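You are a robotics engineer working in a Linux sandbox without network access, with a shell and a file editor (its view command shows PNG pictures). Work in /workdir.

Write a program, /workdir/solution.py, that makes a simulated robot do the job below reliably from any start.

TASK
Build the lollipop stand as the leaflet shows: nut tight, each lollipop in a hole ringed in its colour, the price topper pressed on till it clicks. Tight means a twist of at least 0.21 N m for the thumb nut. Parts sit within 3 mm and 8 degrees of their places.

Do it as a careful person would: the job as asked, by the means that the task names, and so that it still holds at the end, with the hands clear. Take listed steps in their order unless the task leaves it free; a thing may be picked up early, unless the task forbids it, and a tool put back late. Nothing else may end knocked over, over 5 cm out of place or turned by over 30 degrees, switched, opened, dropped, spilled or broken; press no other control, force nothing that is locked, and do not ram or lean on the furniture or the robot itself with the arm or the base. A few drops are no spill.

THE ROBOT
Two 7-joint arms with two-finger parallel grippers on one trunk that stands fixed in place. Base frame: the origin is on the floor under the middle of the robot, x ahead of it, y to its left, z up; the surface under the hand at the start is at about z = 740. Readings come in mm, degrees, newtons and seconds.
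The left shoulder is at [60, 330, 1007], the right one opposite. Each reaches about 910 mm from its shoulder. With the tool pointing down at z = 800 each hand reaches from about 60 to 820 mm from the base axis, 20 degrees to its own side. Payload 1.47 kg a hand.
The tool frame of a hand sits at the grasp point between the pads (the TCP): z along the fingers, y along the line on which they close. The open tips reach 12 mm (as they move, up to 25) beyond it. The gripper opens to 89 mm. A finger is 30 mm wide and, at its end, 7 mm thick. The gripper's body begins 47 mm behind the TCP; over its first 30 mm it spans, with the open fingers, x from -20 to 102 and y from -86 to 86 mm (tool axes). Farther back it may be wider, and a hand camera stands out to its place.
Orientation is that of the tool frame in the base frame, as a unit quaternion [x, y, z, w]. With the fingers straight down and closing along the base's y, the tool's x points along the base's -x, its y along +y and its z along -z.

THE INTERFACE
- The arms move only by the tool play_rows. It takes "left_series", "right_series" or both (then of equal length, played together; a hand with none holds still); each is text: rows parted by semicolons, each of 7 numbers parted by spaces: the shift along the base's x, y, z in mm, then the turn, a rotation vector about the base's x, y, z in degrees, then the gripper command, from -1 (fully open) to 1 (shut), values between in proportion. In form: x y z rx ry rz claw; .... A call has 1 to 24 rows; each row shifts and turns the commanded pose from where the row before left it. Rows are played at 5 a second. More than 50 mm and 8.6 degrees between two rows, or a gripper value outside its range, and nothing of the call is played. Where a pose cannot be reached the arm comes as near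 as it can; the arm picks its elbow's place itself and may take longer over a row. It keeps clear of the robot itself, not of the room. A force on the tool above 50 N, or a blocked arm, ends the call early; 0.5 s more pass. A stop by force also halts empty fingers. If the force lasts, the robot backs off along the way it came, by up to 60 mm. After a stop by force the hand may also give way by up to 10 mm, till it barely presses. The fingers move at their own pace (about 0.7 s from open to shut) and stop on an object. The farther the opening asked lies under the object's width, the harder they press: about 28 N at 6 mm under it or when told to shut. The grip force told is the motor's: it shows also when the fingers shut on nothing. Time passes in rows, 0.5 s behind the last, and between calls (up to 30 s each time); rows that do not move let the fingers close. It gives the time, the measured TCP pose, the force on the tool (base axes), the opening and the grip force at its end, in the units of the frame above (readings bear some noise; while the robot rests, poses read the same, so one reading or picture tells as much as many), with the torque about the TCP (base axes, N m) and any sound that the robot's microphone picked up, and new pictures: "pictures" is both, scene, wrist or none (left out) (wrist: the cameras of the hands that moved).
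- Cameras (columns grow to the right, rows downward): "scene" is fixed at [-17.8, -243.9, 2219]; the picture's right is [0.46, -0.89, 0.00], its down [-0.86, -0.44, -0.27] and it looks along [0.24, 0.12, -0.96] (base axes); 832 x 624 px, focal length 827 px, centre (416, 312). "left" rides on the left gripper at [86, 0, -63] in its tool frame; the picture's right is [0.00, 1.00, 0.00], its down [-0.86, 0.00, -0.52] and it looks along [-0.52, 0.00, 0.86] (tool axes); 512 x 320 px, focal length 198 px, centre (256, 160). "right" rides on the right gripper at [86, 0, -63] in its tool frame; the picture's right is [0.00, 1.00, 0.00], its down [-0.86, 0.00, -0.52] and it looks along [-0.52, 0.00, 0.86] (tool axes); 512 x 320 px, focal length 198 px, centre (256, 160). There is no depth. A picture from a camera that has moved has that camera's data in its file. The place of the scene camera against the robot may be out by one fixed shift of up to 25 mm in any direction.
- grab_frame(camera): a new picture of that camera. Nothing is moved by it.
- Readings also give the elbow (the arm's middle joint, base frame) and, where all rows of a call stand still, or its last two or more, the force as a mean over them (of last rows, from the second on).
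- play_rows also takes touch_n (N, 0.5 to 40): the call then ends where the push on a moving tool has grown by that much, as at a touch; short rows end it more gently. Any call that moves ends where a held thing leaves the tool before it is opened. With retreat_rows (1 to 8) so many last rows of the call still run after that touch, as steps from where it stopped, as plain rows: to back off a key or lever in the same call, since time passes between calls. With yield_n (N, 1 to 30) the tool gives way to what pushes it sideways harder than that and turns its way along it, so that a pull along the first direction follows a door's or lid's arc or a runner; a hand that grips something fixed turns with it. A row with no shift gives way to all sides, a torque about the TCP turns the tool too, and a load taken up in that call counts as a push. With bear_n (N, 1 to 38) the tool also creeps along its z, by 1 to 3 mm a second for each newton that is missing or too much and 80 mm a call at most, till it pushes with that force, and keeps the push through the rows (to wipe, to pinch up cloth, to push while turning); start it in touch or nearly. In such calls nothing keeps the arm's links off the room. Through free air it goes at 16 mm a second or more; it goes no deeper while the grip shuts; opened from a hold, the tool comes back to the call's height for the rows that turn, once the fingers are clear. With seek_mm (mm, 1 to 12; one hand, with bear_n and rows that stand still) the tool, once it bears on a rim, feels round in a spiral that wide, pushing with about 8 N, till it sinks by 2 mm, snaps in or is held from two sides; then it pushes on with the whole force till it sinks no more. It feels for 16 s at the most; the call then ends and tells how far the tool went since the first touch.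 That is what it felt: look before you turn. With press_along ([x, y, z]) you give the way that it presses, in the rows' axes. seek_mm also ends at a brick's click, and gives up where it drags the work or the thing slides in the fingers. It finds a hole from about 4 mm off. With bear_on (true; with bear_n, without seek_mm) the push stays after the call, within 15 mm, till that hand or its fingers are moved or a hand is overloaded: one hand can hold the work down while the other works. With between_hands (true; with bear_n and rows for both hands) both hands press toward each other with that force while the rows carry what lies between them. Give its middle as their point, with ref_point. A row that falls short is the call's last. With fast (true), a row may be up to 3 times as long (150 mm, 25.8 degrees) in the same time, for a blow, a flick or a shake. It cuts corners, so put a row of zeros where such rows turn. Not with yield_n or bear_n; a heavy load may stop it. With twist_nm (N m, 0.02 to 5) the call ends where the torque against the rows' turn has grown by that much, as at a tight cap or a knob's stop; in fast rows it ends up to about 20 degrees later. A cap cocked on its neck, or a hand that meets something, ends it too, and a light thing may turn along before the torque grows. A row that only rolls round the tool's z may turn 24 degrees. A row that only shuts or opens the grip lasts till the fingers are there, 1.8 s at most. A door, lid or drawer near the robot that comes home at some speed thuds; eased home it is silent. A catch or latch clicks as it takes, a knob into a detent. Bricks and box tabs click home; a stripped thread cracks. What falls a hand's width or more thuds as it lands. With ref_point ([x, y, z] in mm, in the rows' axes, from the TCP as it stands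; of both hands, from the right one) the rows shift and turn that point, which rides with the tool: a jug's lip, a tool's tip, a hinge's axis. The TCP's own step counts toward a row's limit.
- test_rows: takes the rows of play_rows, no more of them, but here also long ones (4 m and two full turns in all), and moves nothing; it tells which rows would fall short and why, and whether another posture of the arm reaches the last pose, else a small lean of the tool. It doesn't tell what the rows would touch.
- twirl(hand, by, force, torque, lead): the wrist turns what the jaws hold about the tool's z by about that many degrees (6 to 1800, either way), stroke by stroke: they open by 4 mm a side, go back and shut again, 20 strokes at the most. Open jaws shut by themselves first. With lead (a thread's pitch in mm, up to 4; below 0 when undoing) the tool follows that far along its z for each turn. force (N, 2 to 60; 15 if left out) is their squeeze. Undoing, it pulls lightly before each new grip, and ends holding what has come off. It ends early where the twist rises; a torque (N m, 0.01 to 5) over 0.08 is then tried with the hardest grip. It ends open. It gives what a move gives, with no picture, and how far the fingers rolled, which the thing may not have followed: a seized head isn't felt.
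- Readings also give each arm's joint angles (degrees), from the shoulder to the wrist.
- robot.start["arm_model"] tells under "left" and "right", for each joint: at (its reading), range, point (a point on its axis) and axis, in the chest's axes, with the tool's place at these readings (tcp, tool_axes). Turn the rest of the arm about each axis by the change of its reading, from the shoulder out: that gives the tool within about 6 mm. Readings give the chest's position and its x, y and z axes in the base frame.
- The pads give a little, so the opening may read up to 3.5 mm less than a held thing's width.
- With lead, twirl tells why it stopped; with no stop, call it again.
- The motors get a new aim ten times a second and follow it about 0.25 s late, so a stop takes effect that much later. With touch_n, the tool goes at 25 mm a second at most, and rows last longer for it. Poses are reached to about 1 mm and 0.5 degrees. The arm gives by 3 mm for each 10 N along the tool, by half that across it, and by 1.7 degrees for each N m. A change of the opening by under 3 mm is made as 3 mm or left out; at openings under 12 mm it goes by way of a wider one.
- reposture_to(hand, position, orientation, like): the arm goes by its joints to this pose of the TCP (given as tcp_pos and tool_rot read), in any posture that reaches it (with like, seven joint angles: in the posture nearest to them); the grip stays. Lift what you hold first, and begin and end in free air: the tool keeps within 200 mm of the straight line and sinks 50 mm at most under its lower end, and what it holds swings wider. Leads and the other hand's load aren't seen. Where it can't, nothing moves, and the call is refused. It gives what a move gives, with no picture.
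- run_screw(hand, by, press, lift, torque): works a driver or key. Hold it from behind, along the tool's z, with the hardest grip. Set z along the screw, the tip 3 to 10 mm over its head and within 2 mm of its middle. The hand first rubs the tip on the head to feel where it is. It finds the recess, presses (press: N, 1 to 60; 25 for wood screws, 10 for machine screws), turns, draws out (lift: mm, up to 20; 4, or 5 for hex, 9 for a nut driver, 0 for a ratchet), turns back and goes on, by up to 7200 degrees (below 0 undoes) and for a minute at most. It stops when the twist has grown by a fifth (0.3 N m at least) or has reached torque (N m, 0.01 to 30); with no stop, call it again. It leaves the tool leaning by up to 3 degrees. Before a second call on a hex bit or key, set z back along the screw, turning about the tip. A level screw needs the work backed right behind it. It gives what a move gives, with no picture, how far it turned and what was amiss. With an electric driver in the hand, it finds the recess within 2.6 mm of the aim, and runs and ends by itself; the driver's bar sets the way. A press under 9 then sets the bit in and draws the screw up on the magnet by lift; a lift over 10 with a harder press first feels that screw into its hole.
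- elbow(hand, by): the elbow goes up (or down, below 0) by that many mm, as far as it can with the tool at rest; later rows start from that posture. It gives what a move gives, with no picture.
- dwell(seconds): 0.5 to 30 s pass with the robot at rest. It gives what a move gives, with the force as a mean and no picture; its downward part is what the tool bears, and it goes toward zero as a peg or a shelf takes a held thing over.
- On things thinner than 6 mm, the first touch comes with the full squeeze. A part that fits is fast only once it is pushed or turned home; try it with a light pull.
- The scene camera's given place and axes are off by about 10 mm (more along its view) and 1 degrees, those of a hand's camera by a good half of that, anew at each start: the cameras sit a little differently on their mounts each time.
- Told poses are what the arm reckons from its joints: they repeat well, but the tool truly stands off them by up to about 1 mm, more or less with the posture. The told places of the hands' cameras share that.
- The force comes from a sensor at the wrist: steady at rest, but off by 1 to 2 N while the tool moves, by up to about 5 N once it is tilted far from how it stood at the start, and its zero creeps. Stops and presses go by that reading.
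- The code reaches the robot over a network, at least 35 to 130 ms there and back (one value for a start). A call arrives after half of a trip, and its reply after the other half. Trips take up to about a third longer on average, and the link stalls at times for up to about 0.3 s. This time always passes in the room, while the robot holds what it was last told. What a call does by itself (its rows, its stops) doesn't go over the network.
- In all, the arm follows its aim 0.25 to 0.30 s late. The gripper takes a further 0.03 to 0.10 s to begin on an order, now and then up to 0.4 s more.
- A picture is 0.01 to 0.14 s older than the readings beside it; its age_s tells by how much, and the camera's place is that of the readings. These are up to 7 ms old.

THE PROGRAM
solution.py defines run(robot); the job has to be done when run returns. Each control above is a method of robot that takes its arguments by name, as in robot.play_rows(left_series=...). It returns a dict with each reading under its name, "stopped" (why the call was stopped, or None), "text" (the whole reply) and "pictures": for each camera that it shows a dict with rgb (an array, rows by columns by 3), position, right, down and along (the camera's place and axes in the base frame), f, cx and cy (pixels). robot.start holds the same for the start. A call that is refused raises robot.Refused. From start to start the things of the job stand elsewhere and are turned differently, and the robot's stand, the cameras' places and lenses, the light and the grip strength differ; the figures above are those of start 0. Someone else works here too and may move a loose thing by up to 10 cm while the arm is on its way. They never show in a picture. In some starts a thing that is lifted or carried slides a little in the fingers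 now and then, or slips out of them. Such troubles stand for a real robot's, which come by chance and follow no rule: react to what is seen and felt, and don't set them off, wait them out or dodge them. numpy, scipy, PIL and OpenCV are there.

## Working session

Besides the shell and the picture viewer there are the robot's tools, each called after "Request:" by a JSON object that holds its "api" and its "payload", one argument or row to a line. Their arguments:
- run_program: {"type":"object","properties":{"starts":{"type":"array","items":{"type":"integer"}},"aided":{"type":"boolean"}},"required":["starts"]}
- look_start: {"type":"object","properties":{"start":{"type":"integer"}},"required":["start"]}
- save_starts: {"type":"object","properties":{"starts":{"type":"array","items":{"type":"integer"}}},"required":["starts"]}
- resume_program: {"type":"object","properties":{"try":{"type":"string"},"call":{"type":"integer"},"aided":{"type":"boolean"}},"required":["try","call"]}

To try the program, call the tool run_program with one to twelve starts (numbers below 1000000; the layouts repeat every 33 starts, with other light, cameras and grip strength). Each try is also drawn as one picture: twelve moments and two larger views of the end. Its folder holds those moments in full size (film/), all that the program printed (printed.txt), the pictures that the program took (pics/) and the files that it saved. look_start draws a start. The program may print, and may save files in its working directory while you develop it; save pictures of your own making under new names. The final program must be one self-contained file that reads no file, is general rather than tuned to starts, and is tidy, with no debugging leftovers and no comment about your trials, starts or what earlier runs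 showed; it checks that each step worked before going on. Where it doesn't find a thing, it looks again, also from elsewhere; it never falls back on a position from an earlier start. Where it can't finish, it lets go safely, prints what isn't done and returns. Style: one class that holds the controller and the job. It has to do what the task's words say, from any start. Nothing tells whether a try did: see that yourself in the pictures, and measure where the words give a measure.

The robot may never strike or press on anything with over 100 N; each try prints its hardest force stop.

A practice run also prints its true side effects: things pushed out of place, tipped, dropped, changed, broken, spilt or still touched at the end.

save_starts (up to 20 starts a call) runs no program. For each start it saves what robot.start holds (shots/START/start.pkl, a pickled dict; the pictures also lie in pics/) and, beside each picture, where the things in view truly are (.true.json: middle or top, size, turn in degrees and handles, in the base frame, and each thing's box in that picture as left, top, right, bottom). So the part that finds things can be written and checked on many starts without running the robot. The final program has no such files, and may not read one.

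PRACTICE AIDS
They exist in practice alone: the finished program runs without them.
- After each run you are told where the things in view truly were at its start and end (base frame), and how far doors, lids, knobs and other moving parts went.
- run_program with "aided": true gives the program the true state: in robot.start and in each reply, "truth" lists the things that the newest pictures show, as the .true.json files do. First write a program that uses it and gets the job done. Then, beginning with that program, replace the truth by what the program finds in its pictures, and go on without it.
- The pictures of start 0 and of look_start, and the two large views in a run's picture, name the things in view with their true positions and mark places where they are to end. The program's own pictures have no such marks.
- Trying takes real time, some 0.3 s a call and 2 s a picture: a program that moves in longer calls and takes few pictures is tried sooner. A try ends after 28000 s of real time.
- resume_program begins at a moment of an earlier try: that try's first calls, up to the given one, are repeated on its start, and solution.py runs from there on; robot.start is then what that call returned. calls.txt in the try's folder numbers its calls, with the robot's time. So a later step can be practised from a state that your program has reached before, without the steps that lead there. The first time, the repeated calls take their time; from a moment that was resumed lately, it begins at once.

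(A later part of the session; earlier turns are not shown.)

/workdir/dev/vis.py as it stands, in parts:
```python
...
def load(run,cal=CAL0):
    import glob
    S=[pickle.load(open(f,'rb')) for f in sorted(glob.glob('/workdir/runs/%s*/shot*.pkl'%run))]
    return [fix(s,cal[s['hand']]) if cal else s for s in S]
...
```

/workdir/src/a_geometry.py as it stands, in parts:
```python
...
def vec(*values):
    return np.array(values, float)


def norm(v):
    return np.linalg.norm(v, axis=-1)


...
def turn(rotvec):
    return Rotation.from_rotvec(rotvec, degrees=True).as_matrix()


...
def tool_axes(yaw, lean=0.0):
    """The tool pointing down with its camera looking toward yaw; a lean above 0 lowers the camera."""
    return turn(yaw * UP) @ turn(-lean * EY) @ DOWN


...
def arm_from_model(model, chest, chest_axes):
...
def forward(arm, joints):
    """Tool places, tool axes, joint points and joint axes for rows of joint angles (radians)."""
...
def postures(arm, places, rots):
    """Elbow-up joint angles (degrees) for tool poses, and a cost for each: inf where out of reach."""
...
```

```bash
cd /workdir; cat src/c_vision.py src/d_detect.py
```

```text
# ---------------------------------------------------------------- pictures

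def ramp(value, low, high):
    return np.clip((value - low) / (high - low), 0, 1)


def log_colours(rgb):
    """Redness, yellowness and brightness of each pixel, on log scales."""
    red, green, blue = np.log(cv2.GaussianBlur(rgb.astype(np.float32), (0, 0), 0.6) + 6).transpose(2, 0, 1)
    return np.dstack([red - green, green - blue, (red + green + blue) / 3])


def make_view(picture, hand, tool, gap, mount):
    """A hand camera's picture, with the pose of the tool when it was taken and the fingers masked out."""
    told = Rotation.from_matrix(np.array([picture["right"], picture["down"], picture["along"]]).T).as_matrix()
    view = SimpleNamespace(hand=hand, tool=tool, told=(np.array(picture["position"]), told), f=picture["f"],
                           centre=vec(picture["cx"], picture["cy"]) - 0.5, rgb=np.array(picture["rgb"], np.uint8),
                           clear=np.full(picture["rgb"].shape[:2], 255, np.uint8))
    mount_view(view, mount)
    margin = 0.7 if mount.any() else 3.0
    for low, high in gripper_boxes(gap)[:FINGER_BOXES]:
        paint_out(view.clear, view, tool[0] + box_corners(low - margin, high + margin) @ tool[1].T)
    return view


def paint_out(layer, view, points, border=1):
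    """Sets a picture layer to zero over the hull of some points."""
    points = points[(points - view.place) @ view.rot[:, 2] > 15]
    if len(points) > 2:
        hull = cv2.convexHull(np.round(project(view, points)).astype(np.int32))
        cv2.fillConvexPoly(layer, hull, 0)
        cv2.polylines(layer, [hull], True, 0, border)


def behind(view, things):
    """The view without what these things hide."""
    clear = view.clear.copy()
    for thing in things:
        for _, points, _ in outline(view, thing):
            paint_out(clear, view, points, 5)
    return altered(view, clear=clear)


def in_frame(view, place, rot):
    """The view with its camera's pose given in another frame."""
    return altered(view, place=(view.place - place) @ rot, rot=rot.T @ view.rot)


def mount_view(view, mount):
    """Corrects a view's camera pose by a mounting error: a shift and a turn in the camera's axes."""
    place, rot = view.told
    view.place, view.rot = place + rot @ mount[:3], rot @ turn(mount[3:])


def table_colour(views):
    """The table's redness and yellowness as one camera sees it."""
    points = grid_points(vec(380, -550), vec(680, 650), 8, TABLE)
    colours = [255 * sample(log_colours(v.rgb), project(v, points))[visible(v, points)] for v in views]
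    return np.median(np.concatenate(colours), 0)[:2]


def find_tones(view, balance):
    """Gives a view a map, from 0 to 1, of each tone that things can have."""
    colours = log_colours(view.rgb)
    a, b = colours[..., 0] - np.float32(balance[0]), colours[..., 1] - np.float32(balance[1])
    plain = 1 - ramp(np.hypot(a, b), 0.045, 0.1)
    lit = colours[..., 2][(plain > 0.9) & (colours[..., 2] > 4.3)]
    light = colours[..., 2] - np.float32(np.median(lit) if len(lit) > 3000 else 4.9)
    grey = 1 - ramp(np.abs(a), 0.15, 0.3)
    red, yellow = ramp(a - np.maximum(b, 0), 0.15, 0.45), ramp(b - a, 0.17, 0.5) * ramp(a, -0.12, -0.02)
    dark = ramp(-light, 0.55, 0.95)
    wood, table = ramp(a, 0.04, 0.11) * ramp(b, 0.04, 0.13) * (1 - red) * (1 - yellow), plain * (1 - dark)
    tones = {
        "red": red, "yellow": yellow, "green": ramp(-a, 0.05, 0.35) * ramp(b, -0.05, 0.1),
        "wood": wood, "table": table, "ground": np.maximum(wood, table),
        "pale": np.maximum(ramp(-b, 0.02, 0.08), ramp(light, 0.3, 0.45)) * grey * (1 - dark),
        "black": dark * grey * (1 - ramp(b, 0.1, 0.3)), "dark": dark,
        "stick": 1 - ramp(b + np.maximum(a, 0), 0.0, 0.35),
        "white": ramp(np.clip(light, -0.5, 0.5) - 3 * np.clip(b, -0.2, 0.3) - 2 * np.clip(np.abs(a), 0.1, 0.3), -1, 1),
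    }
    view.tones = {tone: np.uint8(255 * level + 0.5) for tone, level in tones.items()}


def project(view, points):
    local = (points - view.place) @ view.rot
    return view.centre + view.f * np.clip(local[..., :2] / np.maximum(local[..., 2:], 1e-3), -50, 50)


def sample(layer, pixels):
    """A picture layer's values at pixels, as shares of 255; zero outside the picture."""
    shape = pixels.shape[:-1]
    count = int(np.prod(shape))
    padded = np.zeros((count // 1024 + 1, 1024, 2), np.float32)
    padded.reshape(-1, 2)[:count] = pixels.reshape(-1, 2)
    values = cv2.remap(layer, padded, None, cv2.INTER_LINEAR)
    return values.reshape(-1, *layer.shape[2:])[:count].reshape(*shape, *layer.shape[2:]) / np.float32(255)


def visible(view, points):
    return sample(view.clear, project(view, points)) > 0.99


def grid_points(low, high, step, z):
    x, y = np.meshgrid(np.arange(low[0], high[0], step), np.arange(low[1], high[1], step), indexing="ij")
    return np.dstack([x, y, np.full_like(x, z)])


def shown(views, tone, points):
    """How much of a tone the views show at points, as a mean over the views that have them in sight."""
    total, count = 0.0, 0.0
    for view in views:
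        pixels = project(view, points)
        clear = sample(view.clear, pixels)
        total, count = total + clear * sample(view.tones[tone], pixels), count + clear
    return np.float32(total / np.maximum(count, 0.7))


# ---------------------------------------------------------- fitting models

def outline(view, thing):
    """Each part of a thing with its outline in a view: points on it, and the way out of it at each."""
    eye = (view.place - thing.place) @ thing.rot
    for part in thing.parts:
        points, along, face, other = part.edges(eye)
        sight = points - eye
        rim = (np.sum(sight * face, 1) < 0) != (np.sum(sight * other, 1) < 0)
        out = np.cross(along[rim], sight[rim])
        out *= np.sign(np.sum(out * (face + other)[rim], 1))[:, None]
        yield part, thing.place + points[rim] @ thing.rot.T, out @ thing.rot.T


def find_edges(view, tone, points, out, reach):
    """Looks across an outline, up to reach mm each way, for where a tone ends.

    Gives the offsets in pixels, which of them count, and the pixels' change for a shift of each point."""
    local, normal = (points - view.place) @ view.rot, unit((out @ view.rot)[:, :2])
    scale = view.f / local[:, 2]
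    span = np.clip(reach * scale, 1.5, 14)[:, None]
    offsets = np.arange(-np.ceil(span.max()) - 3, np.ceil(span.max()) + 3.1, 0.5)
    pixels = project(view, points)[:, None] + offsets[:, None] * normal[:, None]
    colours, clear = sample(view.rgb, pixels), sample(view.clear, pixels)
    step = norm(colours[:, 7:-5] - colours[:, 5:-7])
    gate = clear[:, :-12] * clear[:, 12:]
    if tone:
        level = sample(view.tones[tone], pixels)
        gate = gate * (level[:, 1:-11] + level[:, 3:-9] - level[:, 9:-3] - level[:, 11:-1]) / 2
    offsets = offsets[6:-6]
    merit = np.sqrt(step) * np.clip(gate, 0, 0.8) ** 2 * np.maximum(1 - 0.6 * (offsets / span) ** 2, 0)
    row, rough = np.arange(len(points)), merit.argmax(1)
    best = (step * (1 - (offsets - offsets[rough, None]) ** 2 / 9))[:, 1:-1].argmax(1) + 1
    before, peak, after = (step[row, best + k] for k in (-1, 0, 1))
    fine = np.clip((after - before) / np.maximum(2 * (2 * peak - before - after), 1e-5), -1, 1)
    slope = np.c_[normal, -np.sum(normal * local[:, :2], 1) / local[:, 2]] * scale[:, None]
    return offsets[best] + 0.5 * fine, (gate[row, rough] > 0.3) & (peak > 0.016), slope


def edge_rows(thing, reach):
    """For each part and view of a thing: the edges' offsets, and their change with the thing's and the camera's pose."""
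    for view in thing.views:
        if not visible(view, thing.place + thing.solid[::len(thing.solid) // 12 + 1, :3] @ thing.rot.T).any():
            continue
        for part, points, out in outline(view, thing):
            seen = visible(view, points)
            if seen.sum() >= 3:
                offset, good, slope = find_edges(view, part.tone, points[seen], out[seen], reach)
                points, pull = points[seen], slope @ view.rot.T
                by_thing = np.c_[pull, np.radians(np.cross(points - thing.place, pull))]
                by_mount = -np.c_[slope, np.radians(np.cross((points - view.place) @ view.rot, slope))]
                yield view.hand, offset, good * part.trust, norm(slope), by_thing, by_mount


def fit(things, reaches=(8, 4, 2, 1.5), mounts=None):
    """Moves things, each as far as its slack allows, so that their outlines lie on the edges in their views.

    With mounts, the cameras' mounting errors are fitted as well. Each thing is given its support:
    the share of its outline in sight that lies on an edge."""
    count = len(things)
    stiff = np.concatenate([t.slack for t in things] + [MOUNT_SLACK] * len(HANDS)) ** -2.0
    moved = np.zeros((count + len(HANDS), 6))
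    if mounts is not None:
        moved[count:] = [mounts[h] for h in HANDS]
    for reach in reaches:
        blocks = [np.zeros((0, moved.size + 4))]
        for k, thing in enumerate(things):
            for hand, offset, trust, scale, by_thing, by_mount in edge_rows(thing, reach):
                rows = np.zeros((len(offset), *moved.shape))
                rows[:, k], rows[:, count + HANDS.index(hand)] = by_thing, by_mount * (mounts is not None)
                blocks.append(np.c_[np.full(len(offset), k), offset, trust, scale, rows.reshape(len(offset), -1)])
        table = np.concatenate(blocks)
        (owners, offsets, trusts, scales), rows = table[:, :4].T, table[:, 4:]
        change = np.zeros(moved.size)
        for spread in np.geomspace(1, 0.25, 5):
            weight = trusts / (1 + ((offsets - rows @ change) / np.maximum(0.5, spread * reach * scales)) ** 2) ** 2
            change = np.linalg.solve(rows.T * weight @ rows + np.diag(stiff), rows.T * weight @ offsets - stiff * moved.ravel())
        close = (trusts > 0) & (np.abs(offsets - rows @ change) < np.maximum(0.9, 0.9 * scales))
        moved += change.reshape(-1, 6)
        for k, (thing, (shift, spin)) in enumerate(zip(things, change.reshape(-1, 2, 3))):
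            thing.place, thing.rot = thing.place + shift, turn(spin) @ thing.rot
            thing.sighted = np.sum(owners == k)
            thing.support = close[owners == k].sum() / max(thing.sighted, 15)
        if mounts is not None:
            mounts.update(zip(HANDS, moved[count:].copy()))
            for view in (v for t in things for v in t.views):
                mount_view(view, mounts[view.hand])
    return things[0]


# ---------------------------------------------------------- finding things

WHOLE_TABLE = (vec(140, -740), vec(1040, 860))

# How each kind is searched for: its tone, the heights and outline at which that shows, and the turns to try.
SEARCH = {
    "foot": ("red", [9], polygon(66), [0]),
    "large tier": ("wood", [14], polygon(91), [0]),
    "block": ("wood", [20], oblong(310, 95), range(0, 180, 4)),
    "leaflet": ("pale", [2], oblong(50, 416) + 25 * EX, range(-60, 61, 3)),
    "small tier": ("wood", [14], polygon(55), [0]),
    "peg block": ("wood", [9], oblong(58, 58), range(0, 90, 10)),
    "topper": ("yellow", [5, 16, 28], polygon(26), [0]),
    "spacer": ("red", [16], polygon(14), [0]),
    "nut": ("black", [10], polygon(13), [0]),
    "collar": ("pale", [9], polygon(15), [0]),
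    **{colour: (colour, [HEAD, 24, 35], polygon(11), [0]) for colour in COLOURS},
}
COUNTS = {**dict.fromkeys(SEARCH, 1), "spacer": 2, **dict.fromkeys(COLOURS, 4)}


def blanked(views, things):
    """The views, with the tones of these things wiped out."""
    copies = []
    for view in views:
        tones = {tone: layer.copy() for tone, layer in view.tones.items()}
        for thing in things:
            printed = thing.kind in ("leaflet", "topper")
            for part, points, _ in outline(view, thing):
                for tone in (*COLOURS, "wood", "black", "pale") if printed else (part.tone,):
                    paint_out(tones[tone], view, points, 3)
            if thing.kind in COLOURS:
                paint_out(tones[thing.kind], view, thing.place + drum(7, 10, 24)[:, :3] @ thing.rot.T, 3)
        copies.append(altered(view, tones=tones))
    return copies


def candidates(views, kind, region, count, level=TABLE):
    """The likeliest places and turns of a kind: where its tone fills its outline and the table shows round it."""
    tone, heights, corners, yaws = SEARCH[kind]
    size = norm(corners).max()
    step = 2.5 if size < 45 else 5.0
    half = int((size + 22) / step)
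    best, turns, levels = -1.0, 0.0, 0.0
    for height in heights:
        grid = grid_points(*region, step, level + height)
        own, ground = shown(views, tone, grid), shown(views, "table" if tone == "wood" else "ground", grid)
        for yaw in yaws:
            inside = np.zeros((2 * half + 1, 2 * half + 1), np.uint8)
            pixels = (corners @ turn(yaw * UP).T)[:, 1::-1] / step + half
            cv2.fillConvexPoly(inside, np.round(16 * pixels).astype(np.int32), 1, shift=4)
            away = cv2.distanceTransform(1 - inside, cv2.DIST_L2, 3) * step
            band = np.float32((away > 6) & (away < 18))
            if kind == "leaflet":
                band *= (np.stack(np.indices(band.shape), -1) - half) @ heading(yaw)[:2] * step < 50
            score = (cv2.filter2D(own, -1, inside / np.float32(inside.sum()))
                     * (0.25 + cv2.filter2D(0.75 * ground - 0.25 * own, -1, band / band.sum())))
            better = score > best
            best, turns, levels = np.maximum(score, best), np.where(better, yaw, turns), np.where(better, height, levels)
    found = []
    while len(found) < count and best.max() > 0.15:
        cell = np.unravel_index(best.argmax(), best.shape)
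        found.append((vec(*grid[cell][:2], level + levels[cell]), float(turns[cell])))
        best[norm(grid - grid[cell]) < 1.8 * norm(corners).min()] = 0
    return found


def stick_merit(views, colour, head, ways):
    """How well a white stick, and the wrapper's twist at its root, show along each of some directions from a head."""
    total, count = 0.0, 1e-6
    for view in views:
        if not visible(view, head[None])[0]:
            continue
        points = head + ways[:, None] * np.r_[np.arange(28, 81, 4.0), 89, 93][:, None]
        sight = points - view.place
        aside = unit(np.cross(ways[:, None], sight)) * np.maximum(4.5, 2.6 * norm(sight) / view.f)[..., None]
        middle, left, right = (2 * sample(view.tones["white"], project(view, points + k * aside)) for k in (0, 1, -1))
        seen = visible(view, points)
        ridge = np.clip(middle - 0.6 * np.maximum(left, right) - 0.4 * np.minimum(left, right), -0.1, 0.5) * seen
        ridge = np.minimum(ridge, np.maximum(middle - np.maximum(left, right), 0) * 3)
        twist = sample(view.tones[colour], project(view, head + ways[:, None] * vec(17, 21)[:, None])).mean(1)
        total = total + ridge[:, :-2].sum(1) - np.maximum(ridge[:, -2:], 0).sum(1) + 1.5 * twist
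        count += 14
    return total / count + np.zeros(len(ways))


def directions(azimuths, elevations):
    az, el = (v.ravel() for v in np.meshgrid(azimuths, elevations))
    return heading(az) * np.cos(np.radians(el))[:, None] + UP * np.sin(np.radians(el))[:, None]


def fit_lollipop(thing, reaches=(8, 4, 2, 1.5)):
    """Fits a lying lollipop's head, then finds its stick, which dips under the table's top only beyond its edge."""
    fit([thing], reaches)
    if thing.place[2] < TABLE + HEAD + 4:
        sight = unit(np.mean([unit(thing.place - v.place) for v in thing.views], 0))
        thing.place = thing.place + sight * (TABLE + HEAD - thing.place[2]) / min(sight[2], -0.5)
    ways = directions(np.arange(0, 360, 2.0), RESTING + np.arange(-24, 49, 6))
    for _ in range(2):
        slope, tips = np.degrees(np.arcsin(ways[:, 2])), thing.place + STICK * ways
        beside = tips[:, None] * vec(1, 1, 0) + TABLE * UP + 10 * heading(np.arange(0, 360, 60.0))
        sunk = ramp(TABLE + 1.5 - tips[:, 2], 0, 2) * ramp(shown(thing.views, "ground", beside).mean(1), 0.3, 0.6)
        merit = stick_merit(thing.views, thing.kind, thing.place, ways)
        merit *= (1 - 0.15 * ramp(np.abs(slope - RESTING), 0, 5)) * (1 - 0.5 * sunk)
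        best = merit.argmax()
        thing.rot, thing.stick = frame(ways[best], UP), merit[best]
        ways = directions(azimuth(ways[best]) + np.arange(-3, 3.1, 0.5), slope[best] + np.arange(-6, 6.1, 1.5))
    return thing


def fit_topper(views, near):
    """Tries the topper in all lies round a place where its sign may be, and fits the likeliest."""
    rim = placed(beads(23 * heading(np.arange(0, 360, 45.0))), SIGN * UP, FACING_Y)
    socket = beads(np.r_[8 * heading(np.arange(0, 360, 90.0)) + 7 * UP, [3 * UP, 11 * UP]])
    marks = np.r_[rim, rod(18 * UP, 38 * UP, 0)[::2], socket][:, :3] - SIGN * UP
    rots = np.array([frame(way, np.cross(UP, way)) @ turn(roll * UP)
                     for way in directions(np.arange(0, 360, 8.0), [-20, -7, 7, 20, 35]) for roll in range(0, 180, 30)])
    tries = []
    for shift in (vec(x, y, z) for x in (-7, 0, 7) for y in (-7, 0, 7) for z in (5, 17, 28)):
        sign = vec(near[0], near[1], TABLE) + shift
        points = sign + marks @ rots.transpose(0, 2, 1)
        merit = shown(views, "yellow", points).mean(1) - (points[..., 2].min(1) < TABLE - 6)
        tries.append((merit.max(), sign, rots[merit.argmax()]))
    tries.sort(key=lambda entry: -entry[0])
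    fits = [fit([make_thing("topper", sign - SIGN * rot[:, 2], rot, views)], (10, 7, 5, 3, 2)) for _, sign, rot in tries[:4]]
    return max(fits, key=lambda t: t.support)


def examine(views, kind, place, yaw, rough=False, level=TABLE):
    """Fits a kind at a candidate place."""
    views = [v for v in views if visible(v, place + np.r_[0 * UP[None], SEARCH[kind][2]]).any()]
    if kind == "topper":
        return fit_topper(views, place)
    if kind in COLOURS:
        return fit_lollipop(make_thing(kind, place, views=views))
    place = vec(place[0], place[1], level)
    if kind in RINGS:
        yaws = np.arange(0, 90, 2.0)
        yaw = yaws[sum(shown(views, colour, place + at @ turn(yaws[:, None] * UP).transpose(0, 2, 1))
                       for colour, at in RINGS[kind]).argmax()]
    return fit([make_thing(kind, place, turn(yaw * UP), views)], (14, 8, 5) if rough else (10, 5, 3, 2))


def credibility(thing):
    """Above 1 where a fit is good enough to be believed."""
    return min(thing.support / (0.25 if thing.kind == "leaflet" else 0.4), thing.stick / 0.12)


def detect(views, kinds, region, known=(), rough=False):
    """Things of these kinds that the views show in a region of the table, other than the known ones."""
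    found = []
    fresh = blanked(views, known)
    for kind in kinds:
        wanted = COUNTS[kind] - sum(t.kind == kind for t in known)
        kept = []
        for place, yaw in candidates(fresh, kind, region, 1 if rough else wanted + 5) if wanted > 0 else ():
            thing = examine(views, kind, place, yaw, rough)
            if rough or credibility(thing) > 1 and all(apart(thing, other) for other in [*known, *found, *kept]):
                kept.append(thing)
            if sum(credibility(t) > 1.5 for t in kept) >= wanted:
                break
        kept = sorted(kept, key=credibility, reverse=True)[:max(wanted, 0)]
        found += kept
        fresh = blanked(fresh, kept)
    return found


def apart(thing, other):
    return other.kind == "leaflet" or norm(thing.place - other.place) > 18


def refit(thing, views):
    """A loose thing as new views show it, if it still lies about where it did; else None."""
    level = np.minimum(thing.slack, vec(30, 30, 1, 3, 3, 30))
    trial = altered(thing, views=views, slack=level)
    if thing.kind in COLOURS:
        fit([trial], (5, 3, 2, 1.5))
        way = thing.rot[:, 2]
        ways = directions(azimuth(way) + np.arange(-24, 24.1, 0.5), [np.degrees(np.arcsin(way[2]))])
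        merit = stick_merit(views, thing.kind, trial.place, ways)
        trial.rot, trial.stick = frame(ways[merit.argmax()], UP), merit.max()
    else:
        fit([trial], (6, 4, 2, 1.5))
    return altered(trial, slack=thing.slack) if credibility(trial) > 1 else None


def post_yaw(views, place):
    """The turn of the square post, from where its upright edges show."""
    yaws, offsets = np.arange(0, 90, 0.25), np.arange(-1.5, 1.55, 0.1)
    normals = heading(yaws[:, None] + np.arange(0, 360, 90))
    corners = 5 * (normals + np.roll(normals, 1, 1))
    lateral, merit = np.arange(-12, 12, 0.1), 0.0
    for view in views:
        eye = (view.place - place) * vec(1, 1, 0)
        side = np.cross(UP, unit(eye))
        points = place + lateral[:, None, None] * side + np.linspace(40, 112, 48)[:, None] * UP
        shades = np.log(sample(view.rgb, project(view, points)) + 0.04).reshape(len(lateral), 6, 8, 3).mean(2)
        edges = np.sqrt(norm(shades[6:] - shades[:-6]) + 0.01).mean(1)
        at = corners @ side * norm(eye) / (norm(eye) - corners @ unit(eye))
        inward = np.minimum(at.max(1, keepdims=True) - at, at - at.min(1, keepdims=True))
        facing = normals @ eye > 5
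        weight = (inward == 0) + 0.7 * (facing & np.roll(facing, 1, 1)) * ramp(inward, 0.5, 2)
        strength = np.interp(at + offsets[:, None, None], lateral[3:-3], edges) - np.median(edges)
        merit = merit + (strength * weight).sum(2).max(0)
    return yaws[merit.argmax()]


def held_stick(views, head, expected):
    """The direction of a held lollipop's stick, from views in the tool frame, and how clearly it shows."""
    best, merit = expected, 0.0
    for span, step in ((24, 0.6), (1.2, 0.1)):
        pitch, roll = (v.ravel() for v in np.meshgrid(*[np.arange(-span, span + step / 2, step)] * 2))
        ways = turn(np.c_[roll / 2, pitch, 0 * roll]) @ best
        shaft = head + ways[:, None] * (STICK - vec(2, 4, 6, 9, 12, 16))[:, None]
        merit = -0.5 * norm(ways - expected)
        for view in views:
            side = unit(np.cross(ways, shaft[:, 0] - view.place))
            onward = unit(np.cross(shaft[:, 0] - view.place, side))
            end = head + STICK * ways + 2 * np.cross(ways, side) * np.sign(np.sum(np.cross(ways, side) * onward, 1))[:, None]
            tone = view.tones["stick"]
            flanks = sample(tone, project(view, shaft[..., None, :] + side[:, None, None] * vec(-3.2, -1, 1, 3.2)[:, None]))
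            brink = sample(tone, project(view, end[:, None] + onward[:, None] * vec(-2, -1, 1, 2)[:, None]))
            ridge = np.minimum(flanks[..., 1] - flanks[..., 0], flanks[..., 2] - flanks[..., 3]).mean(1)
            drop = brink @ vec(1, 1, -1, -1) / 2
            merit = merit + np.sqrt(np.maximum(ridge, 0) * np.maximum(drop, 0)) / len(views)
        best = ways[merit.argmax()]
    return best, merit.max()
```

```bash
cd /workdir; sed -n 1,200p runs/018_start38/log.txt | cut -c1-260 | grep -n -B8 -A3 "SETBACK" | head -90
```

```text
93-## check_stand left @47
94-   => check_stand large tier[530.5 127.8 778. ] yaw1.1 s0.91 cpu0.0
95-# thread spacer 80 (22,28) @47
96-## sight_stand left @47
97-   => sight_stand foot[530.5 127.8 740. ] yaw1.2 s0.99 large tier[530.5 127.8 778. ] yaw1.1 s0.91 [ 4.  -0.2  1.8 -0.1  0.3  0.4] cpu0.0
98-## pick spacer[676.8 430.7 740. ] yaw0.0 s0.94 grasp(left [680.9 437.7 770.2] lean[-19.1  11.    0. ] yaw-120 o50 w29.7 c0.0) @47
99-    48  120.8  r24   l [671.5, 424.2, 990.0] g50.0 F[-0.2, 0.0, 0.1] J[-122, -30, 55] e1134 
100-    49  121.7  r6  [pic] l [672.3, 429.4, 988.7] g50.0 F[-0.2, -0.3, 0.1] J[-136, -20, 53] e1113 left hand out of reach, approached as far as the arm can: row 1 (row 1: the arm is stretched; short by 9.0 mm and 4.0 degrees)
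101:!! SETBACK the left hand did not get where it was sent (None)
102-# recover @49
103-    50  122.5  r1   l [672.2, 429.7, 989.1] g50.0 F[-0.2, -0.1, -0.3] J[-136, -20, 53] e1113 
104-    51  123.3  r1   l [672.2, 429.7, 989.1] g50.0 F[-0.1, -0.2, -0.2] J[-136, -20, 53] e1113 
--
135-      yellow[ 571.6 -392.9  752.5] az-161 el-7 s0.76 st0.50
136-      yellow[ 293.4 -119.2  752.5] az124 el-7 s0.73 st0.33 cpu9.4
137-# thread spacer 80 (22,28) @60
138-## sight_stand left @60
139-   => sight_stand foot[531.  127.8 740. ] yaw1.2 s0.99 large tier[531.  127.8 778. ] yaw1.0 s0.91 [ 4.  -0.2  1.8 -0.1  0.3  0.4] cpu0.0
140-## pick spacer[677.  430.4 740. ] yaw0.0 s0.90 grasp(left [681.  437.4 770.2] lean[-19.1  11.    0. ] yaw-120 o50 w29.7 c0.0) @60
141-    61  158.2  r7   r [337.9, -459.9, 1030.6] g88.7 F[-0.8, 0.0, -0.2] J[-11, -6, 1] e1277 
142-    62  162.9  r21  [pic] l [673.9, 429.0, 988.1] g50.0 F[0.0, -0.3, 0.1] J[2, 15, 45] e1118 left hand out of reach, approached as far as the arm can: row 16 (row 16: the arm is stretched; short by 10.0 mm and 4.0 degrees)
143:!! SETBACK the left hand did not get where it was sent (None)
144-# recover @62
145-    63  163.7  r1   l [673.6, 429.5, 988.0] g50.0 F[-0.1, -0.1, 0.0] J[2, 15, 45] e1113 
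146-    64  164.5  r1   l [673.6, 429.5, 988.0] g50.0 F[-0.1, -0.1, 0.1] J[2, 15, 45] e1113 
--
176-      yellow[ 412.1 -211.   752.5] az145 el-7 s0.74 st0.41
177-      yellow[ 293.  -119.8  752.5] az124 el-7 s0.70 st0.34 cpu8.2
178-# thread spacer 80 (22,28) @72
179-## sight_stand left @72
180-   => sight_stand foot[531.  127.8 740. ] yaw1.2 s0.99 large tier[531.  127.8 778. ] yaw1.0 s0.91 [ 4.  -0.2  1.8 -0.1  0.3  0.4] cpu0.0
181-## pick spacer[676.9 430.6 740. ] yaw0.0 s0.94 grasp(left [681.  437.6 770.2] lean[-19.1  11.    0. ] yaw-120 o50 w29.7 c0.0) @72
182-    73  194.8  r7   r [337.2, -459.9, 1030.9] g88.7 F[-0.5, 0.2, 0.1] J[-24, -14, 10] e1268 
183-    74  199.5  r21  [pic] l [674.2, 430.2, 990.1] g50.0 F[0.0, -0.2, -0.1] J[-1, 17, 45] e1110 left hand out of reach, approached as far as the arm can: row 16 (row 16: the arm is stretched; short by 10.0 mm and 4.0 degrees)
184:!! SETBACK the left hand did not get where it was sent (None)
185-# recover @74
186-    75  200.3  r1   l [674.2, 429.5, 989.4] g50.0 F[-0.1, -0.2, -0.2] J[0, 17, 45] e1111 
187-    76  201.1  r1   l [674.2, 429.6, 989.5] g50.0 F[-0.2, -0.3, -0.1] J[0, 17, 45] e1111 
```

```bash
cd /workdir; cut -c1-260 runs/018_start36/log.txt | grep -n -B7 -A1 "SETBACK" | head -80
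```

```text
66-   => check_stand foot[596.3 -23.1 740. ] yaw87.0 s0.97 cpu0.0
67-# thread large tier 38 (30,34) @30
68-## sight_stand left @30
69-   => sight_stand foot[596.3 -23.1 740. ] yaw87.0 s0.97 foot[596.3 -23.1 740. ] yaw87.0 s0.97 [ 6.7 -0.6 -2.7 -0.1  0.6  0. ] cpu0.0
70-## relocate topper[ 628.8 -192.8  751.3] az80 el-4 s0.68 (left,right) @30
71-### pick topper[ 628.8 -192.8  751.3] az80 el-4 s0.68 grasp(left [ 626.3 -185.2  771.4] lean[ -2.7 -15.7   0. ] yaw81 o35 w25.0 c6.9) @30
72-    31   89.8  r9  [pic] l [607.1, -114.8, 990.2] g35.3 F[0.3, -0.1, 0.7] J[-22, -2, -68] e1109 left hand out of reach, approached as far as the arm can: row 3 (row 3: the arm is stretched; short by 12.0 mm and 3.0 degrees)
73:!! SETBACK the left hand did not get where it was sent (None)
74-# recover @31
--
298-   158  491.0  r7 touch_n=4  l [460.4, 165.0, 873.4] g44.3 F[-0.5, 0.0, 0.3] M[0.05, -0.06, 0.01] J[11, 52, 60] e1300 
299-   159  492.0  r1   l [460.9, 164.8, 873.4] g24.8 F[-1.5, 0.1, 0.5] J[11, 51, 60] e1300 
300-   160  493.2  r1   r [460.8, 106.6, 844.8] g26.0 F[0.1, 0.3, 0.1] J[17, 54, 85] e1257 
301-   161  494.8  r4   r [460.8, 70.7, 893.3] g26.0 F[0.5, 0.6, -0.2] J[15, 51, 87] e1280 
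302-   162  498.2  r13   r [340.8, -461.0, 1029.8] g26.0 F[0.2, 0.6, -0.5] J[-20, -12, 7] e1273 
303-   => hand_over ['red[ 0.  0. 15.] az180 el80 s0.86'] cpu0.5
304-   163  502.6  r21  [pic] l [667.6, -22.2, 1046.3] g24.8 F[-0.6, -0.2, -0.3] J[17, -18, 37] e1150 left hand out of reach, approached as far as the arm can: row 17 (row 17: the arm is stretched; short by 7.0 mm and 2.0 degrees)
305:!! SETBACK the left hand did not get where it was sent (None)
306-# recover @163
307-   164  503.6  r1   r [341.2, -460.6, 1029.7] g40.9 F[0.1, 0.1, -0.2] J[-20, -12, 7] e1273 
308-## lay_down left @164
309-   165  508.6  r10   l [361.0, -192.6, 881.4] g24.8 F[-0.7, -0.4, 1.3] J[8, -58, 127] e1125 left hand out of reach, approached as far as the arm can: row 10 (row 10: the arm would meet the other arm; short by 43.0 mm and 7.0 degrees)
310-   166  509.4  r1   l [361.4, -192.4, 881.7] g24.8 F[-0.5, -0.4, 1.3] J[8, -57, 127] e1125 left hand out of reach, approached as far as the arm can: row 1 (row 1: the arm would meet the other arm; short by 42.0 mm and 7.0 degrees)
311:!! SETBACK the left hand did not get where it was sent (None)
312-# recover @166
313-   167  510.2  r1   l [361.4, -192.4, 881.7] g24.8 F[-0.2, -0.6, 1.5] J[8, -57, 127] e1125 
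314-   168  511.3  r1   r [341.0, -460.8, 1029.7] g49.9 F[0.2, 0.2, -0.4] J[-20, -12, 7] e1273 
315-## lay_down left @168
316-   169  514.1  r1   l [361.5, -192.3, 881.7] g24.8 F[-0.6, -0.2, 1.2] J[8, -57, 127] e1125 left hand out of reach, approached as far as the arm can: row 1 (row 1: the arm would meet the other arm; short by 43.0 mm and 7.0 degrees)
317-   170  515.0  r1   l [361.4, -192.4, 881.7] g24.8 F[-0.5, -0.2, 1.2] J[8, -57, 127] e1125 left hand out of reach, approached as far as the arm can: row 1 (row 1: the arm would meet the other arm; short by 43.0 mm and 7.0 degrees)
318:!! SETBACK the left hand did not get where it was sent (None)
319-# recover @170
320-   171  515.8  r1   l [361.5, -192.3, 881.7] g24.8 F[-0.5, -0.3, 1.2] J[8, -57, 127] e1125 
321-   172  516.6  r1   r [341.0, -460.8, 1029.7] g49.9 F[-0.2, 0.2, -0.2] J[-20, -12, 7] e1273 
322-## lay_down left @172
323-   173  519.3  r1   l [361.5, -192.3, 881.7] g24.8 F[-0.5, -0.3, 1.2] J[8, -57, 127] e1125 left hand out of reach, approached as far as the arm can: row 1 (row 1: the arm would meet the other arm; short by 43.0 mm and 7.0 degrees)
324-   174  520.1  r1   l [361.4, -192.4, 881.7] g24.8 F[-0.4, -0.3, 1.2] J[8, -57, 127] e1125 left hand out of reach, approached as far as the arm can: row 1 (row 1: the arm would meet the other arm; short by 43.0 mm and 7.0 degrees)
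325:!! SETBACK the left hand did not get where it was sent (None)
326-# recover @174
327-   175  521.0  r1   l [361.5, -192.3, 881.7] g24.8 F[-0.6, -0.2, 1.1] J[8, -57, 127] e1125 
328-   176  521.8  r1   r [341.0, -460.8, 1029.7] g49.9 F[0.0, 0.1, -0.2] J[-20, -12, 7] e1273 
329-## lay_down left @176
330-   177  524.6  r1   l [361.4, -192.4, 881.7] g24.8 F[-0.6, -0.4, 1.4] J[8, -57, 127] e1125 left hand out of reach, approached as far as the arm can: row 1 (row 1: the arm would meet the other arm; short by 43.0 mm and 7.0 degrees)
331-   178  525.5  r1   l [361.5, -192.3, 881.7] g24.8 F[-0.6, -0.3, 1.3] J[8, -57, 127] e1125 left hand out of reach, approached as far as the arm can: row 1 (row 1: the arm would meet the other arm; short by 43.0 mm and 7.0 degrees)
332:!! SETBACK the left hand did not get where it was sent (None)
333-# recover @178
334-   179  526.3  r1   l [361.4, -192.4, 881.7] g24.8 F[-0.4, -0.5, 1.3] J[8, -57, 127] e1125 
335-   180  527.2  r1   r [341.0, -460.8, 1029.7] g49.9 F[0.0, 0.1, -0.2] J[-20, -12, 7] e1273 
336-## lay_down left @180
337-   181  530.0  r1   l [361.4, -192.3, 881.7] g24.8 F[-0.4, -0.4, 1.4] J[8, -57, 127] e1125 left hand out of reach, approached as far as the arm can: row 1 (row 1: the arm would meet the other arm; short by 43.0 mm and 7.0 degrees)
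338-   182  530.8  r1   l [361.5, -192.3, 881.7] g24.8 F[-0.5, -0.4, 1.2] J[8, -57, 127] e1125 left hand out of reach, approached as far as the arm can: row 1 (row 1: the arm would meet the other arm; short by 43.0 mm and 7.0 degrees)
339:!! SETBACK the left hand did not get where it was sent (None)
340-# recover @182
341-   183  531.6  r1   l [361.4, -192.3, 881.7] g24.8 F[-0.3, -0.3, 1.3] J[8, -57, 127] e1125 
342-   184  532.5  r1   r [341.0, -460.8, 1029.7] g49.9 F[0.1, 0.2, -0.5] J[-20, -12, 7] e1273 
343-## lay_down left @184
344-   185  535.3  r1   l [361.4, -192.3, 881.7] g24.8 F[-0.4, -0.2, 1.0] J[8, -57, 127] e1125 left hand out of reach, approached as far as the arm can: row 1 (row 1: the arm would meet the other arm; short by 43.0 mm and 7.0 degrees)
345-   186  536.1  r1   l [361.5, -192.3, 881.7] g24.8 F[-0.4, -0.2, 1.2] J[8, -57, 127] e1125 left hand out of reach, approached as far as the arm can: row 1 (row 1: the arm would meet the other arm; short by 43.0 mm and 7.0 degrees)
346:!! SETBACK the left hand did not get where it was sent (None)
347-Traceback (most recent call last):
```

```bash
cd /workdir; cat dev/lab.py | head -70; ls runs | tail -12; head -c 1500 runs/018_start38/calls.txt; echo; grep -h -o "row [0-9]*: [a-z][^;]*;" runs/*/log.txt | sed 's/row [0-9]*: //' | sort | uniq -c
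```

```text
import pickle,glob,time,sys
for _f in sorted(glob.glob('/workdir/src/[a-l]_*.py')): exec(compile(open(_f).read(),_f,'exec'))
np.set_printoptions(precision=2,suppress=True,linewidth=170)
def rec_view(p,mount=np.zeros(6)):
    h=p['hand']; st=p['st']
    return make_view(p,h,(np.array(st[h+'_tcp_pos']),Rotation.from_quat(st[h+'_tool_rot']).as_matrix()),st[h+'_finger_gap'],mount)
def load_survey(s):
    D=pickle.load(open(sorted(glob.glob(f'/workdir/runs/01[5-7]_start{s}/views.pkl'))[-1],'rb'))
    V=[rec_view(p) for p in D['views']]
    bal={h:table_colour([v for v in V[:12] if v.hand==h]) for h in HANDS}
    for v in V: find_tones(v,bal[v.hand])
    return V,D
def draw(view,things,scale=1,extra=None):
    im=cv2.resize(view.rgb.clip(0,255).astype(np.uint8),None,fx=scale,fy=scale,interpolation=cv2.INTER_CUBIC)
    for t in things:
        for tone,pts,out in outline(view,t):
            for q in ((project(view,pts)+0.5)*scale-0.5):
                if 0<=q[0]<im.shape[1]-1 and 0<=q[1]<im.shape[0]-1: im[int(round(q[1])),int(round(q[0]))]=(0,0,255)
        if getattr(t,'kind','') in ('red','green','yellow'):
            a,b=((project(view,t.place+np.outer([60,82.5],t.rot[:,2]))+0.5)*scale-0.5).round().astype(int)
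            cv2.line(im,tuple(map(int,a)),tuple(map(int,b)),(255,0,255),1)
    if extra is not None:
        for q in ((project(view,extra)+0.5)*scale-0.5):
            if 0<=q[0]<im.shape[1]-1 and 0<=q[1]<im.shape[0]-1: im[int(round(q[1])),int(round(q[0]))]=(255,0,255)
    return im
def crop(view,things,point,mm,size=300,extra=None):
    c=project(view,point); d=((point-view.place)@view.rot)[2]; sc=size/(2*mm*view.f/d)
    M=np.array([[sc,0,size/2-sc*c[0]],[0,sc,size/2-sc*c[1]]]); im=cv2.warpAffine(np.float32(view.rgb),M,(size,size),flags=cv2.INTER_CUBIC).clip(0,255).astype(np.uint8)
    def dots(P,col):
        for q in project(view,P)*sc+M[:,2]:
            if 0<=q[0]<size-1 and 0<=q[1]<size-1: im[int(q[1]):int(q[1])+2,int(q[0]):int(q[0])+2]=col
    for t in things:
        for tone,pts,out in outline(view,t): dots(pts,(0,0,255))
        if getattr(t,'kind','') in ('red','green','yellow'): dots(t.place+np.outer([30,45,60,82.5],t.rot[:,2]),(255,0,255))
    if extra is not None: dots(extra,(0,255,255))
    return im
def sheet(ims,cols,f='/workdir/tmp/a.png'):
    ims=list(ims); ims+= [np.zeros_like(ims[0])]*(-len(ims)%cols)
    cv2.imwrite(f,np.vstack([np.hstack(ims[i:i+cols]) for i in range(0,len(ims),cols)])[...,::-1])
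def edge_cost(views,t,reach=3):
    E=[];n=0
    for v in views:
        for part,p,o in outline(v,t):
            ok=visible(v,p)
            if ok.sum()<3: continue
            off,good,sl=find_edges(v,part.tone,p[ok],o[ok],reach); E.append(off[good]/norm(sl[good]))
    return np.concatenate(E)
def solve_dims(views,t,build,d,refit,reach=4,n=6):
    d=np.array(d,float)
    def cost(d):
        t.parts=build(d); e=edge_cost(views,t,reach); return np.mean(np.log1p((e/0.8)**2))
    from scipy.optimize import minimize
    for it in range(n):
        d=minimize(cost,d,method='Nelder-Mead',options=dict(maxfev=25*len(d),initial_simplex=np.vstack([d,d+1.5*np.eye(len(d))]))).x
        c=cost(d); refit()
    return d,c
CAL0={'left':np.array([-1.09,2.97,12.08,.624,-.082,.589]),'right':np.array([2.8,1.6,5.35,.11,-.353,.275])}
def load_shots(run):
    V=[]
    for f in sorted(glob.glob('/workdir/runs/%s*/shot*.pkl'%run)):
        p=pickle.load(open(f,'rb')); v=rec_view(p,CAL0[p['hand']]); v.tag=p['tag']; mount_view(v,CAL0[v.hand]); V.append(v)
    for h in HANDS:
        W=[v for v in V if v.hand==h]
        if W:
            bal=table_colour(W)
            for v in W: find_tones(v,bal)
    return V
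def found_pts(v,t,reach=3):
    E=[]
    for part,p,o in outline(v,t):
015_start39
015_start40
015_start41
015_start42
015_start43
016_start34
016_start42
017_start34
018_start34
018_start36
018_start38
018_start42
1 5.4 s play_rows
2 7.4 s play_rows
3 9.4 s play_rows
4 11.4 s play_rows
5 15.5 s play_rows
6 17.3 s play_rows
7 19.3 s play_rows
8 36.5 s play_rows
9 40.5 s reposture_to
10 43.2 s play_rows
11 45.9 s play_rows
12 48.5 s play_rows
13 51.0 s play_rows
14 57.0 s play_rows
15 58.0 s play_rows
16 60.0 s play_rows
17 61.2 s play_rows
18 62.2 s play_rows
19 63.4 s play_rows
20 66.0 s play_rows
21 67.0 s play_rows
22 68.0 s play_rows
23 69.0 s play_rows
24 70.8 s play_rows
25 72.8 s play_rows
26 75.5 s play_rows
27 79.7 s play_rows
28 81.3 s play_rows
29 82.3 s play_rows
30 84.5 s play_rows
31 87.6 s play_rows
32 88.4 s play_rows
33 90.5 s play_rows
34 91.6 s play_rows
35 92.7 s play_rows
36 93.9 s play_rows
37 96.6 s play_rows
38 97.6 s play_rows
39 98.6 s play_rows
40 99.6 s play_rows
41 101.4 s play_rows
42 103.4 s play_rows
43 106.0 s play_rows
44 109.4 s play_rows
45 111.2 s play_rows
46 112.2 s play_rows
47 114.2 s play_rows
48 120.8 s play_rows
49 121.7 s play_rows
50 122.5 s play_rows
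51 123.3 s play_rows
52 124.1 s play_rows
53 126.8 s play_rows
54 130.5 s reposture_to
55 133.6 s play_rows
56 135.6 s play_rows
57 138.3 s play_rows
58 142.3 s play_rows
59 145.0 s play_rows
60 147.0 s play_rows
61 158.2 s play_rows
62 162.9 s play_rows
63 163.7 s play_rows
64 164.5 s play_rows
65 165.3 s play_rows
66 168.7 s play_rows
67 172.6 s play_rows
68 174.4 s play_rows
69 176.5 s play_rows
70 180.5 s play_rows
71 182.5 s play_rows
72 184.5 s play_rows
73 194.8 s play_rows
74 199.5 s pl
      9 the arm is stretched;
     12 the arm would meet the other arm;
```

```bash
cd /workdir; python - <<'E'
import pickle,glob
s=pickle.load(open('shots/36/start.pkl','rb'))
import pprint
for h in ('left',):
    m=s['arm_model'][h]
    for k,v in m.items(): print(k,v)
E
```

```text
at [24.28, -1.65, 7.81, 113.1, 0.23, 68.54, -148.03]
range [[-175.0, 175.0], [-116.0, 118.0], [-175.0, 175.0], [-3.0, 181.0], [-175.0, 175.0], [-95.0, 178.0], [-175.0, 175.0]]
point [[60.0, 330.0, 0.0], [60.0, 330.0, 0.0], [52.3, 333.5, 292.9], [96.8, 305.6, 294.4], [391.0, 121.4, 241.1], [391.0, 121.4, 241.1], [455.4, 81.1, 144.1]]
axis [[0.0, 0.0, -1.0], [0.4112, 0.9116, 0.0], [0.0262, -0.0118, -0.9996], [0.5312, 0.8472, 0.0039], [-0.7892, 0.4932, 0.366], [0.53, 0.848, 0.0002], [0.0001, -0.0003, 1.0]]
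slides [False, False, False, False, False, False, False]
tcp [455.4, 81.2, -5.7]
tool_axes [[-1.0, 0.0006, 0.0001], [0.0006, 1.0, 0.0003], [-0.0001, 0.0003, -1.0]]
```

```bash
cd /workdir; sed -n 70,140p dev/lab.py; cat > tmp/r1.py <<'E'
exec(open('/workdir/dev/lab.py').read())
s=pickle.load(open('shots/36/start.pkl','rb'))
arm=arm_from_model(s['arm_model']['left'],np.array(s['chest position']),np.array(s['chest axes']))
# wrist distance vs elbow angle
for e in (-3,0,5,10,15,20,22,25,30,35,40,50,60):
    j=np.radians([[0,15,0,e,0,60,0]])
    p,r,pts,ax=forward(arm,j); print(e, norm(pts[0,5]-pts[0,0]).round(1), end=' | ')
print()
for P,lean,yaw in (((672.3, 429.4, 988.7),(-19.1,11,0),-120),((674.2,430.2,990.1),(-19.1,11,0),-120),((607.1,-114.8,990.2),(-2.7,-15.7,0),81),((680.9,437.7,845.2),(-19.1,11,0),-120),((680.9,437.7,990),(-19.1,11,0),-120)):
    R=turn(vec(*lean))@tool_axes(yaw); j,c=postures(arm,vec(*P),R); p,r,pts,ax=forward(arm,np.radians(j)); print(j,c,norm(pts[0,5]-pts[0,0]))
E
python tmp/r1.py
```

```text
    for part,p,o in outline(v,t):
        ok=visible(v,p)
        if ok.sum()<3: continue
        off,good,sl=find_edges(v,part.tone,p[ok],o[ok],reach); n=sl.copy(); sc=norm(n[:,:2]); n[:,2]=0
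        E.append((p[ok]+(off/sc**2)[:,None]*n@v.rot.T)[good])
    return np.concatenate(E) if E else None
VERBOSE=False
CALIBRATING=('foot','large tier','small tier','block','spacer','collar','nut')
def survey(V):
    m={h:np.zeros(6) for h in HANDS}
    big=detect(V,('foot','large tier','block'),WHOLE_TABLE,rough=True)
    for t in big: t.views=V
    fit(big,(14,8,5,3,2),m)
    T=big+detect(V,[k for k in SEARCH],WHOLE_TABLE,big)
    fit([t for t in T if t.kind in CALIBRATING],(3,2),m)
    for t in T:
        if t.kind in COLOURS: fit_lollipop(t,(3,2))
        elif t.kind not in CALIBRATING: fit([t],(3,2))
    return T,m
def compare(T,truth):
    out=[]; seen=set()
    for t in truth:
        k={'stand foot':'foot','thumb nut':'nut','price topper':'topper'}.get(t['name'],t['name'].replace(' lollipop','')); c=vec(*t['centre'])
        P=[x.place+35*x.rot[:,2] if k in COLOURS else x.place+UP*t['size'][2]/2 for x in T if x.kind==k]
        if not P: out.append((k,'MISSING')); continue
        i=np.argmin(norm(np.array(P)-c)); e=P[i]-c
        if norm(e)>3: out.append((k,c.astype(int).tolist(),e.round(1).tolist()))
    return out

def fat(d): return None if d is None else altered(make_thing(d['kind'],d['place'],d['rot']),**{k:v for k,v in d.items() if k!='kind'})
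def run_dir(run): return sorted(glob.glob('/workdir/runs/%s*'%run))[-1]
def recs(run):
    f=open(run_dir(run)+'/views.pkl','rb'); R=[]
    while True:
        try: R.append(pickle.load(f))
        except EOFError: return R
def snap(run,n):
    fs=sorted(glob.glob(run_dir(run)+'/snap*.pkl')); f=[f for f in fs if int(f[-8:-4])<=n][-1]; S=pickle.load(open(f,'rb'))
    return SimpleNamespace(n=S['n'],loose=[fat(t) for t in S['loose']],stack=[fat(t) for t in S['stack']],planted={k:fat(t) for k,t in S['planted'].items()},raw=S,**S['plain'])
def rview(run,n,hand=None,mount=None):
    R=recs(run); r=[r for r in R if r['n']==n and hand in (None,r['hand'])][-1]
    bal=[q['balance'] for q in R if q['hand']==r['hand'] and q['balance'] is not None]
    bal=bal[-1] if bal else snap(run,9999).balance[r['hand']]
    if mount is None: mount=r['mount'] if r['mount'].any() else snap(run,9999).mounts[r['hand']]
    v=make_view(dict(r['pic'],rgb=cv2.imread(r['file'].replace('/pics/','/v/'))[...,::-1]),r['hand'],r['tool'],r['gap'],mount); find_tones(v,bal); v.held=fat(r['held']); v.n=n; v.gap=r['gap']
    return v
-3 632.5 | 0 636.0 | 5 641.0 | 10 644.8 | 15 647.3 | 20 648.7 | 22 648.8 | 25 648.8 | 30 647.6 | 35 645.3 | 40 641.7 | 50 630.9 | 60 615.4 | 
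[[-15.98  59.28   0.    22.69  16.54 113.12  48.57]] [inf] 648.8677195984897
[[-16.01  59.2    0.    22.69  16.56 112.97  48.57]] [inf] 648.86774574019
[[ 41.58  38.01   0.    63.9   -9.21  64.72 -54.44]] [0.] 608.0603303980232
[[-15.67  55.25   0.    53.26  15.24  87.69  41.55]] [0.] 626.3817867602365
[[-16.57  64.36   0.    13.68  16.66 116.79  49.02]] [inf] 646.7864915402506
```

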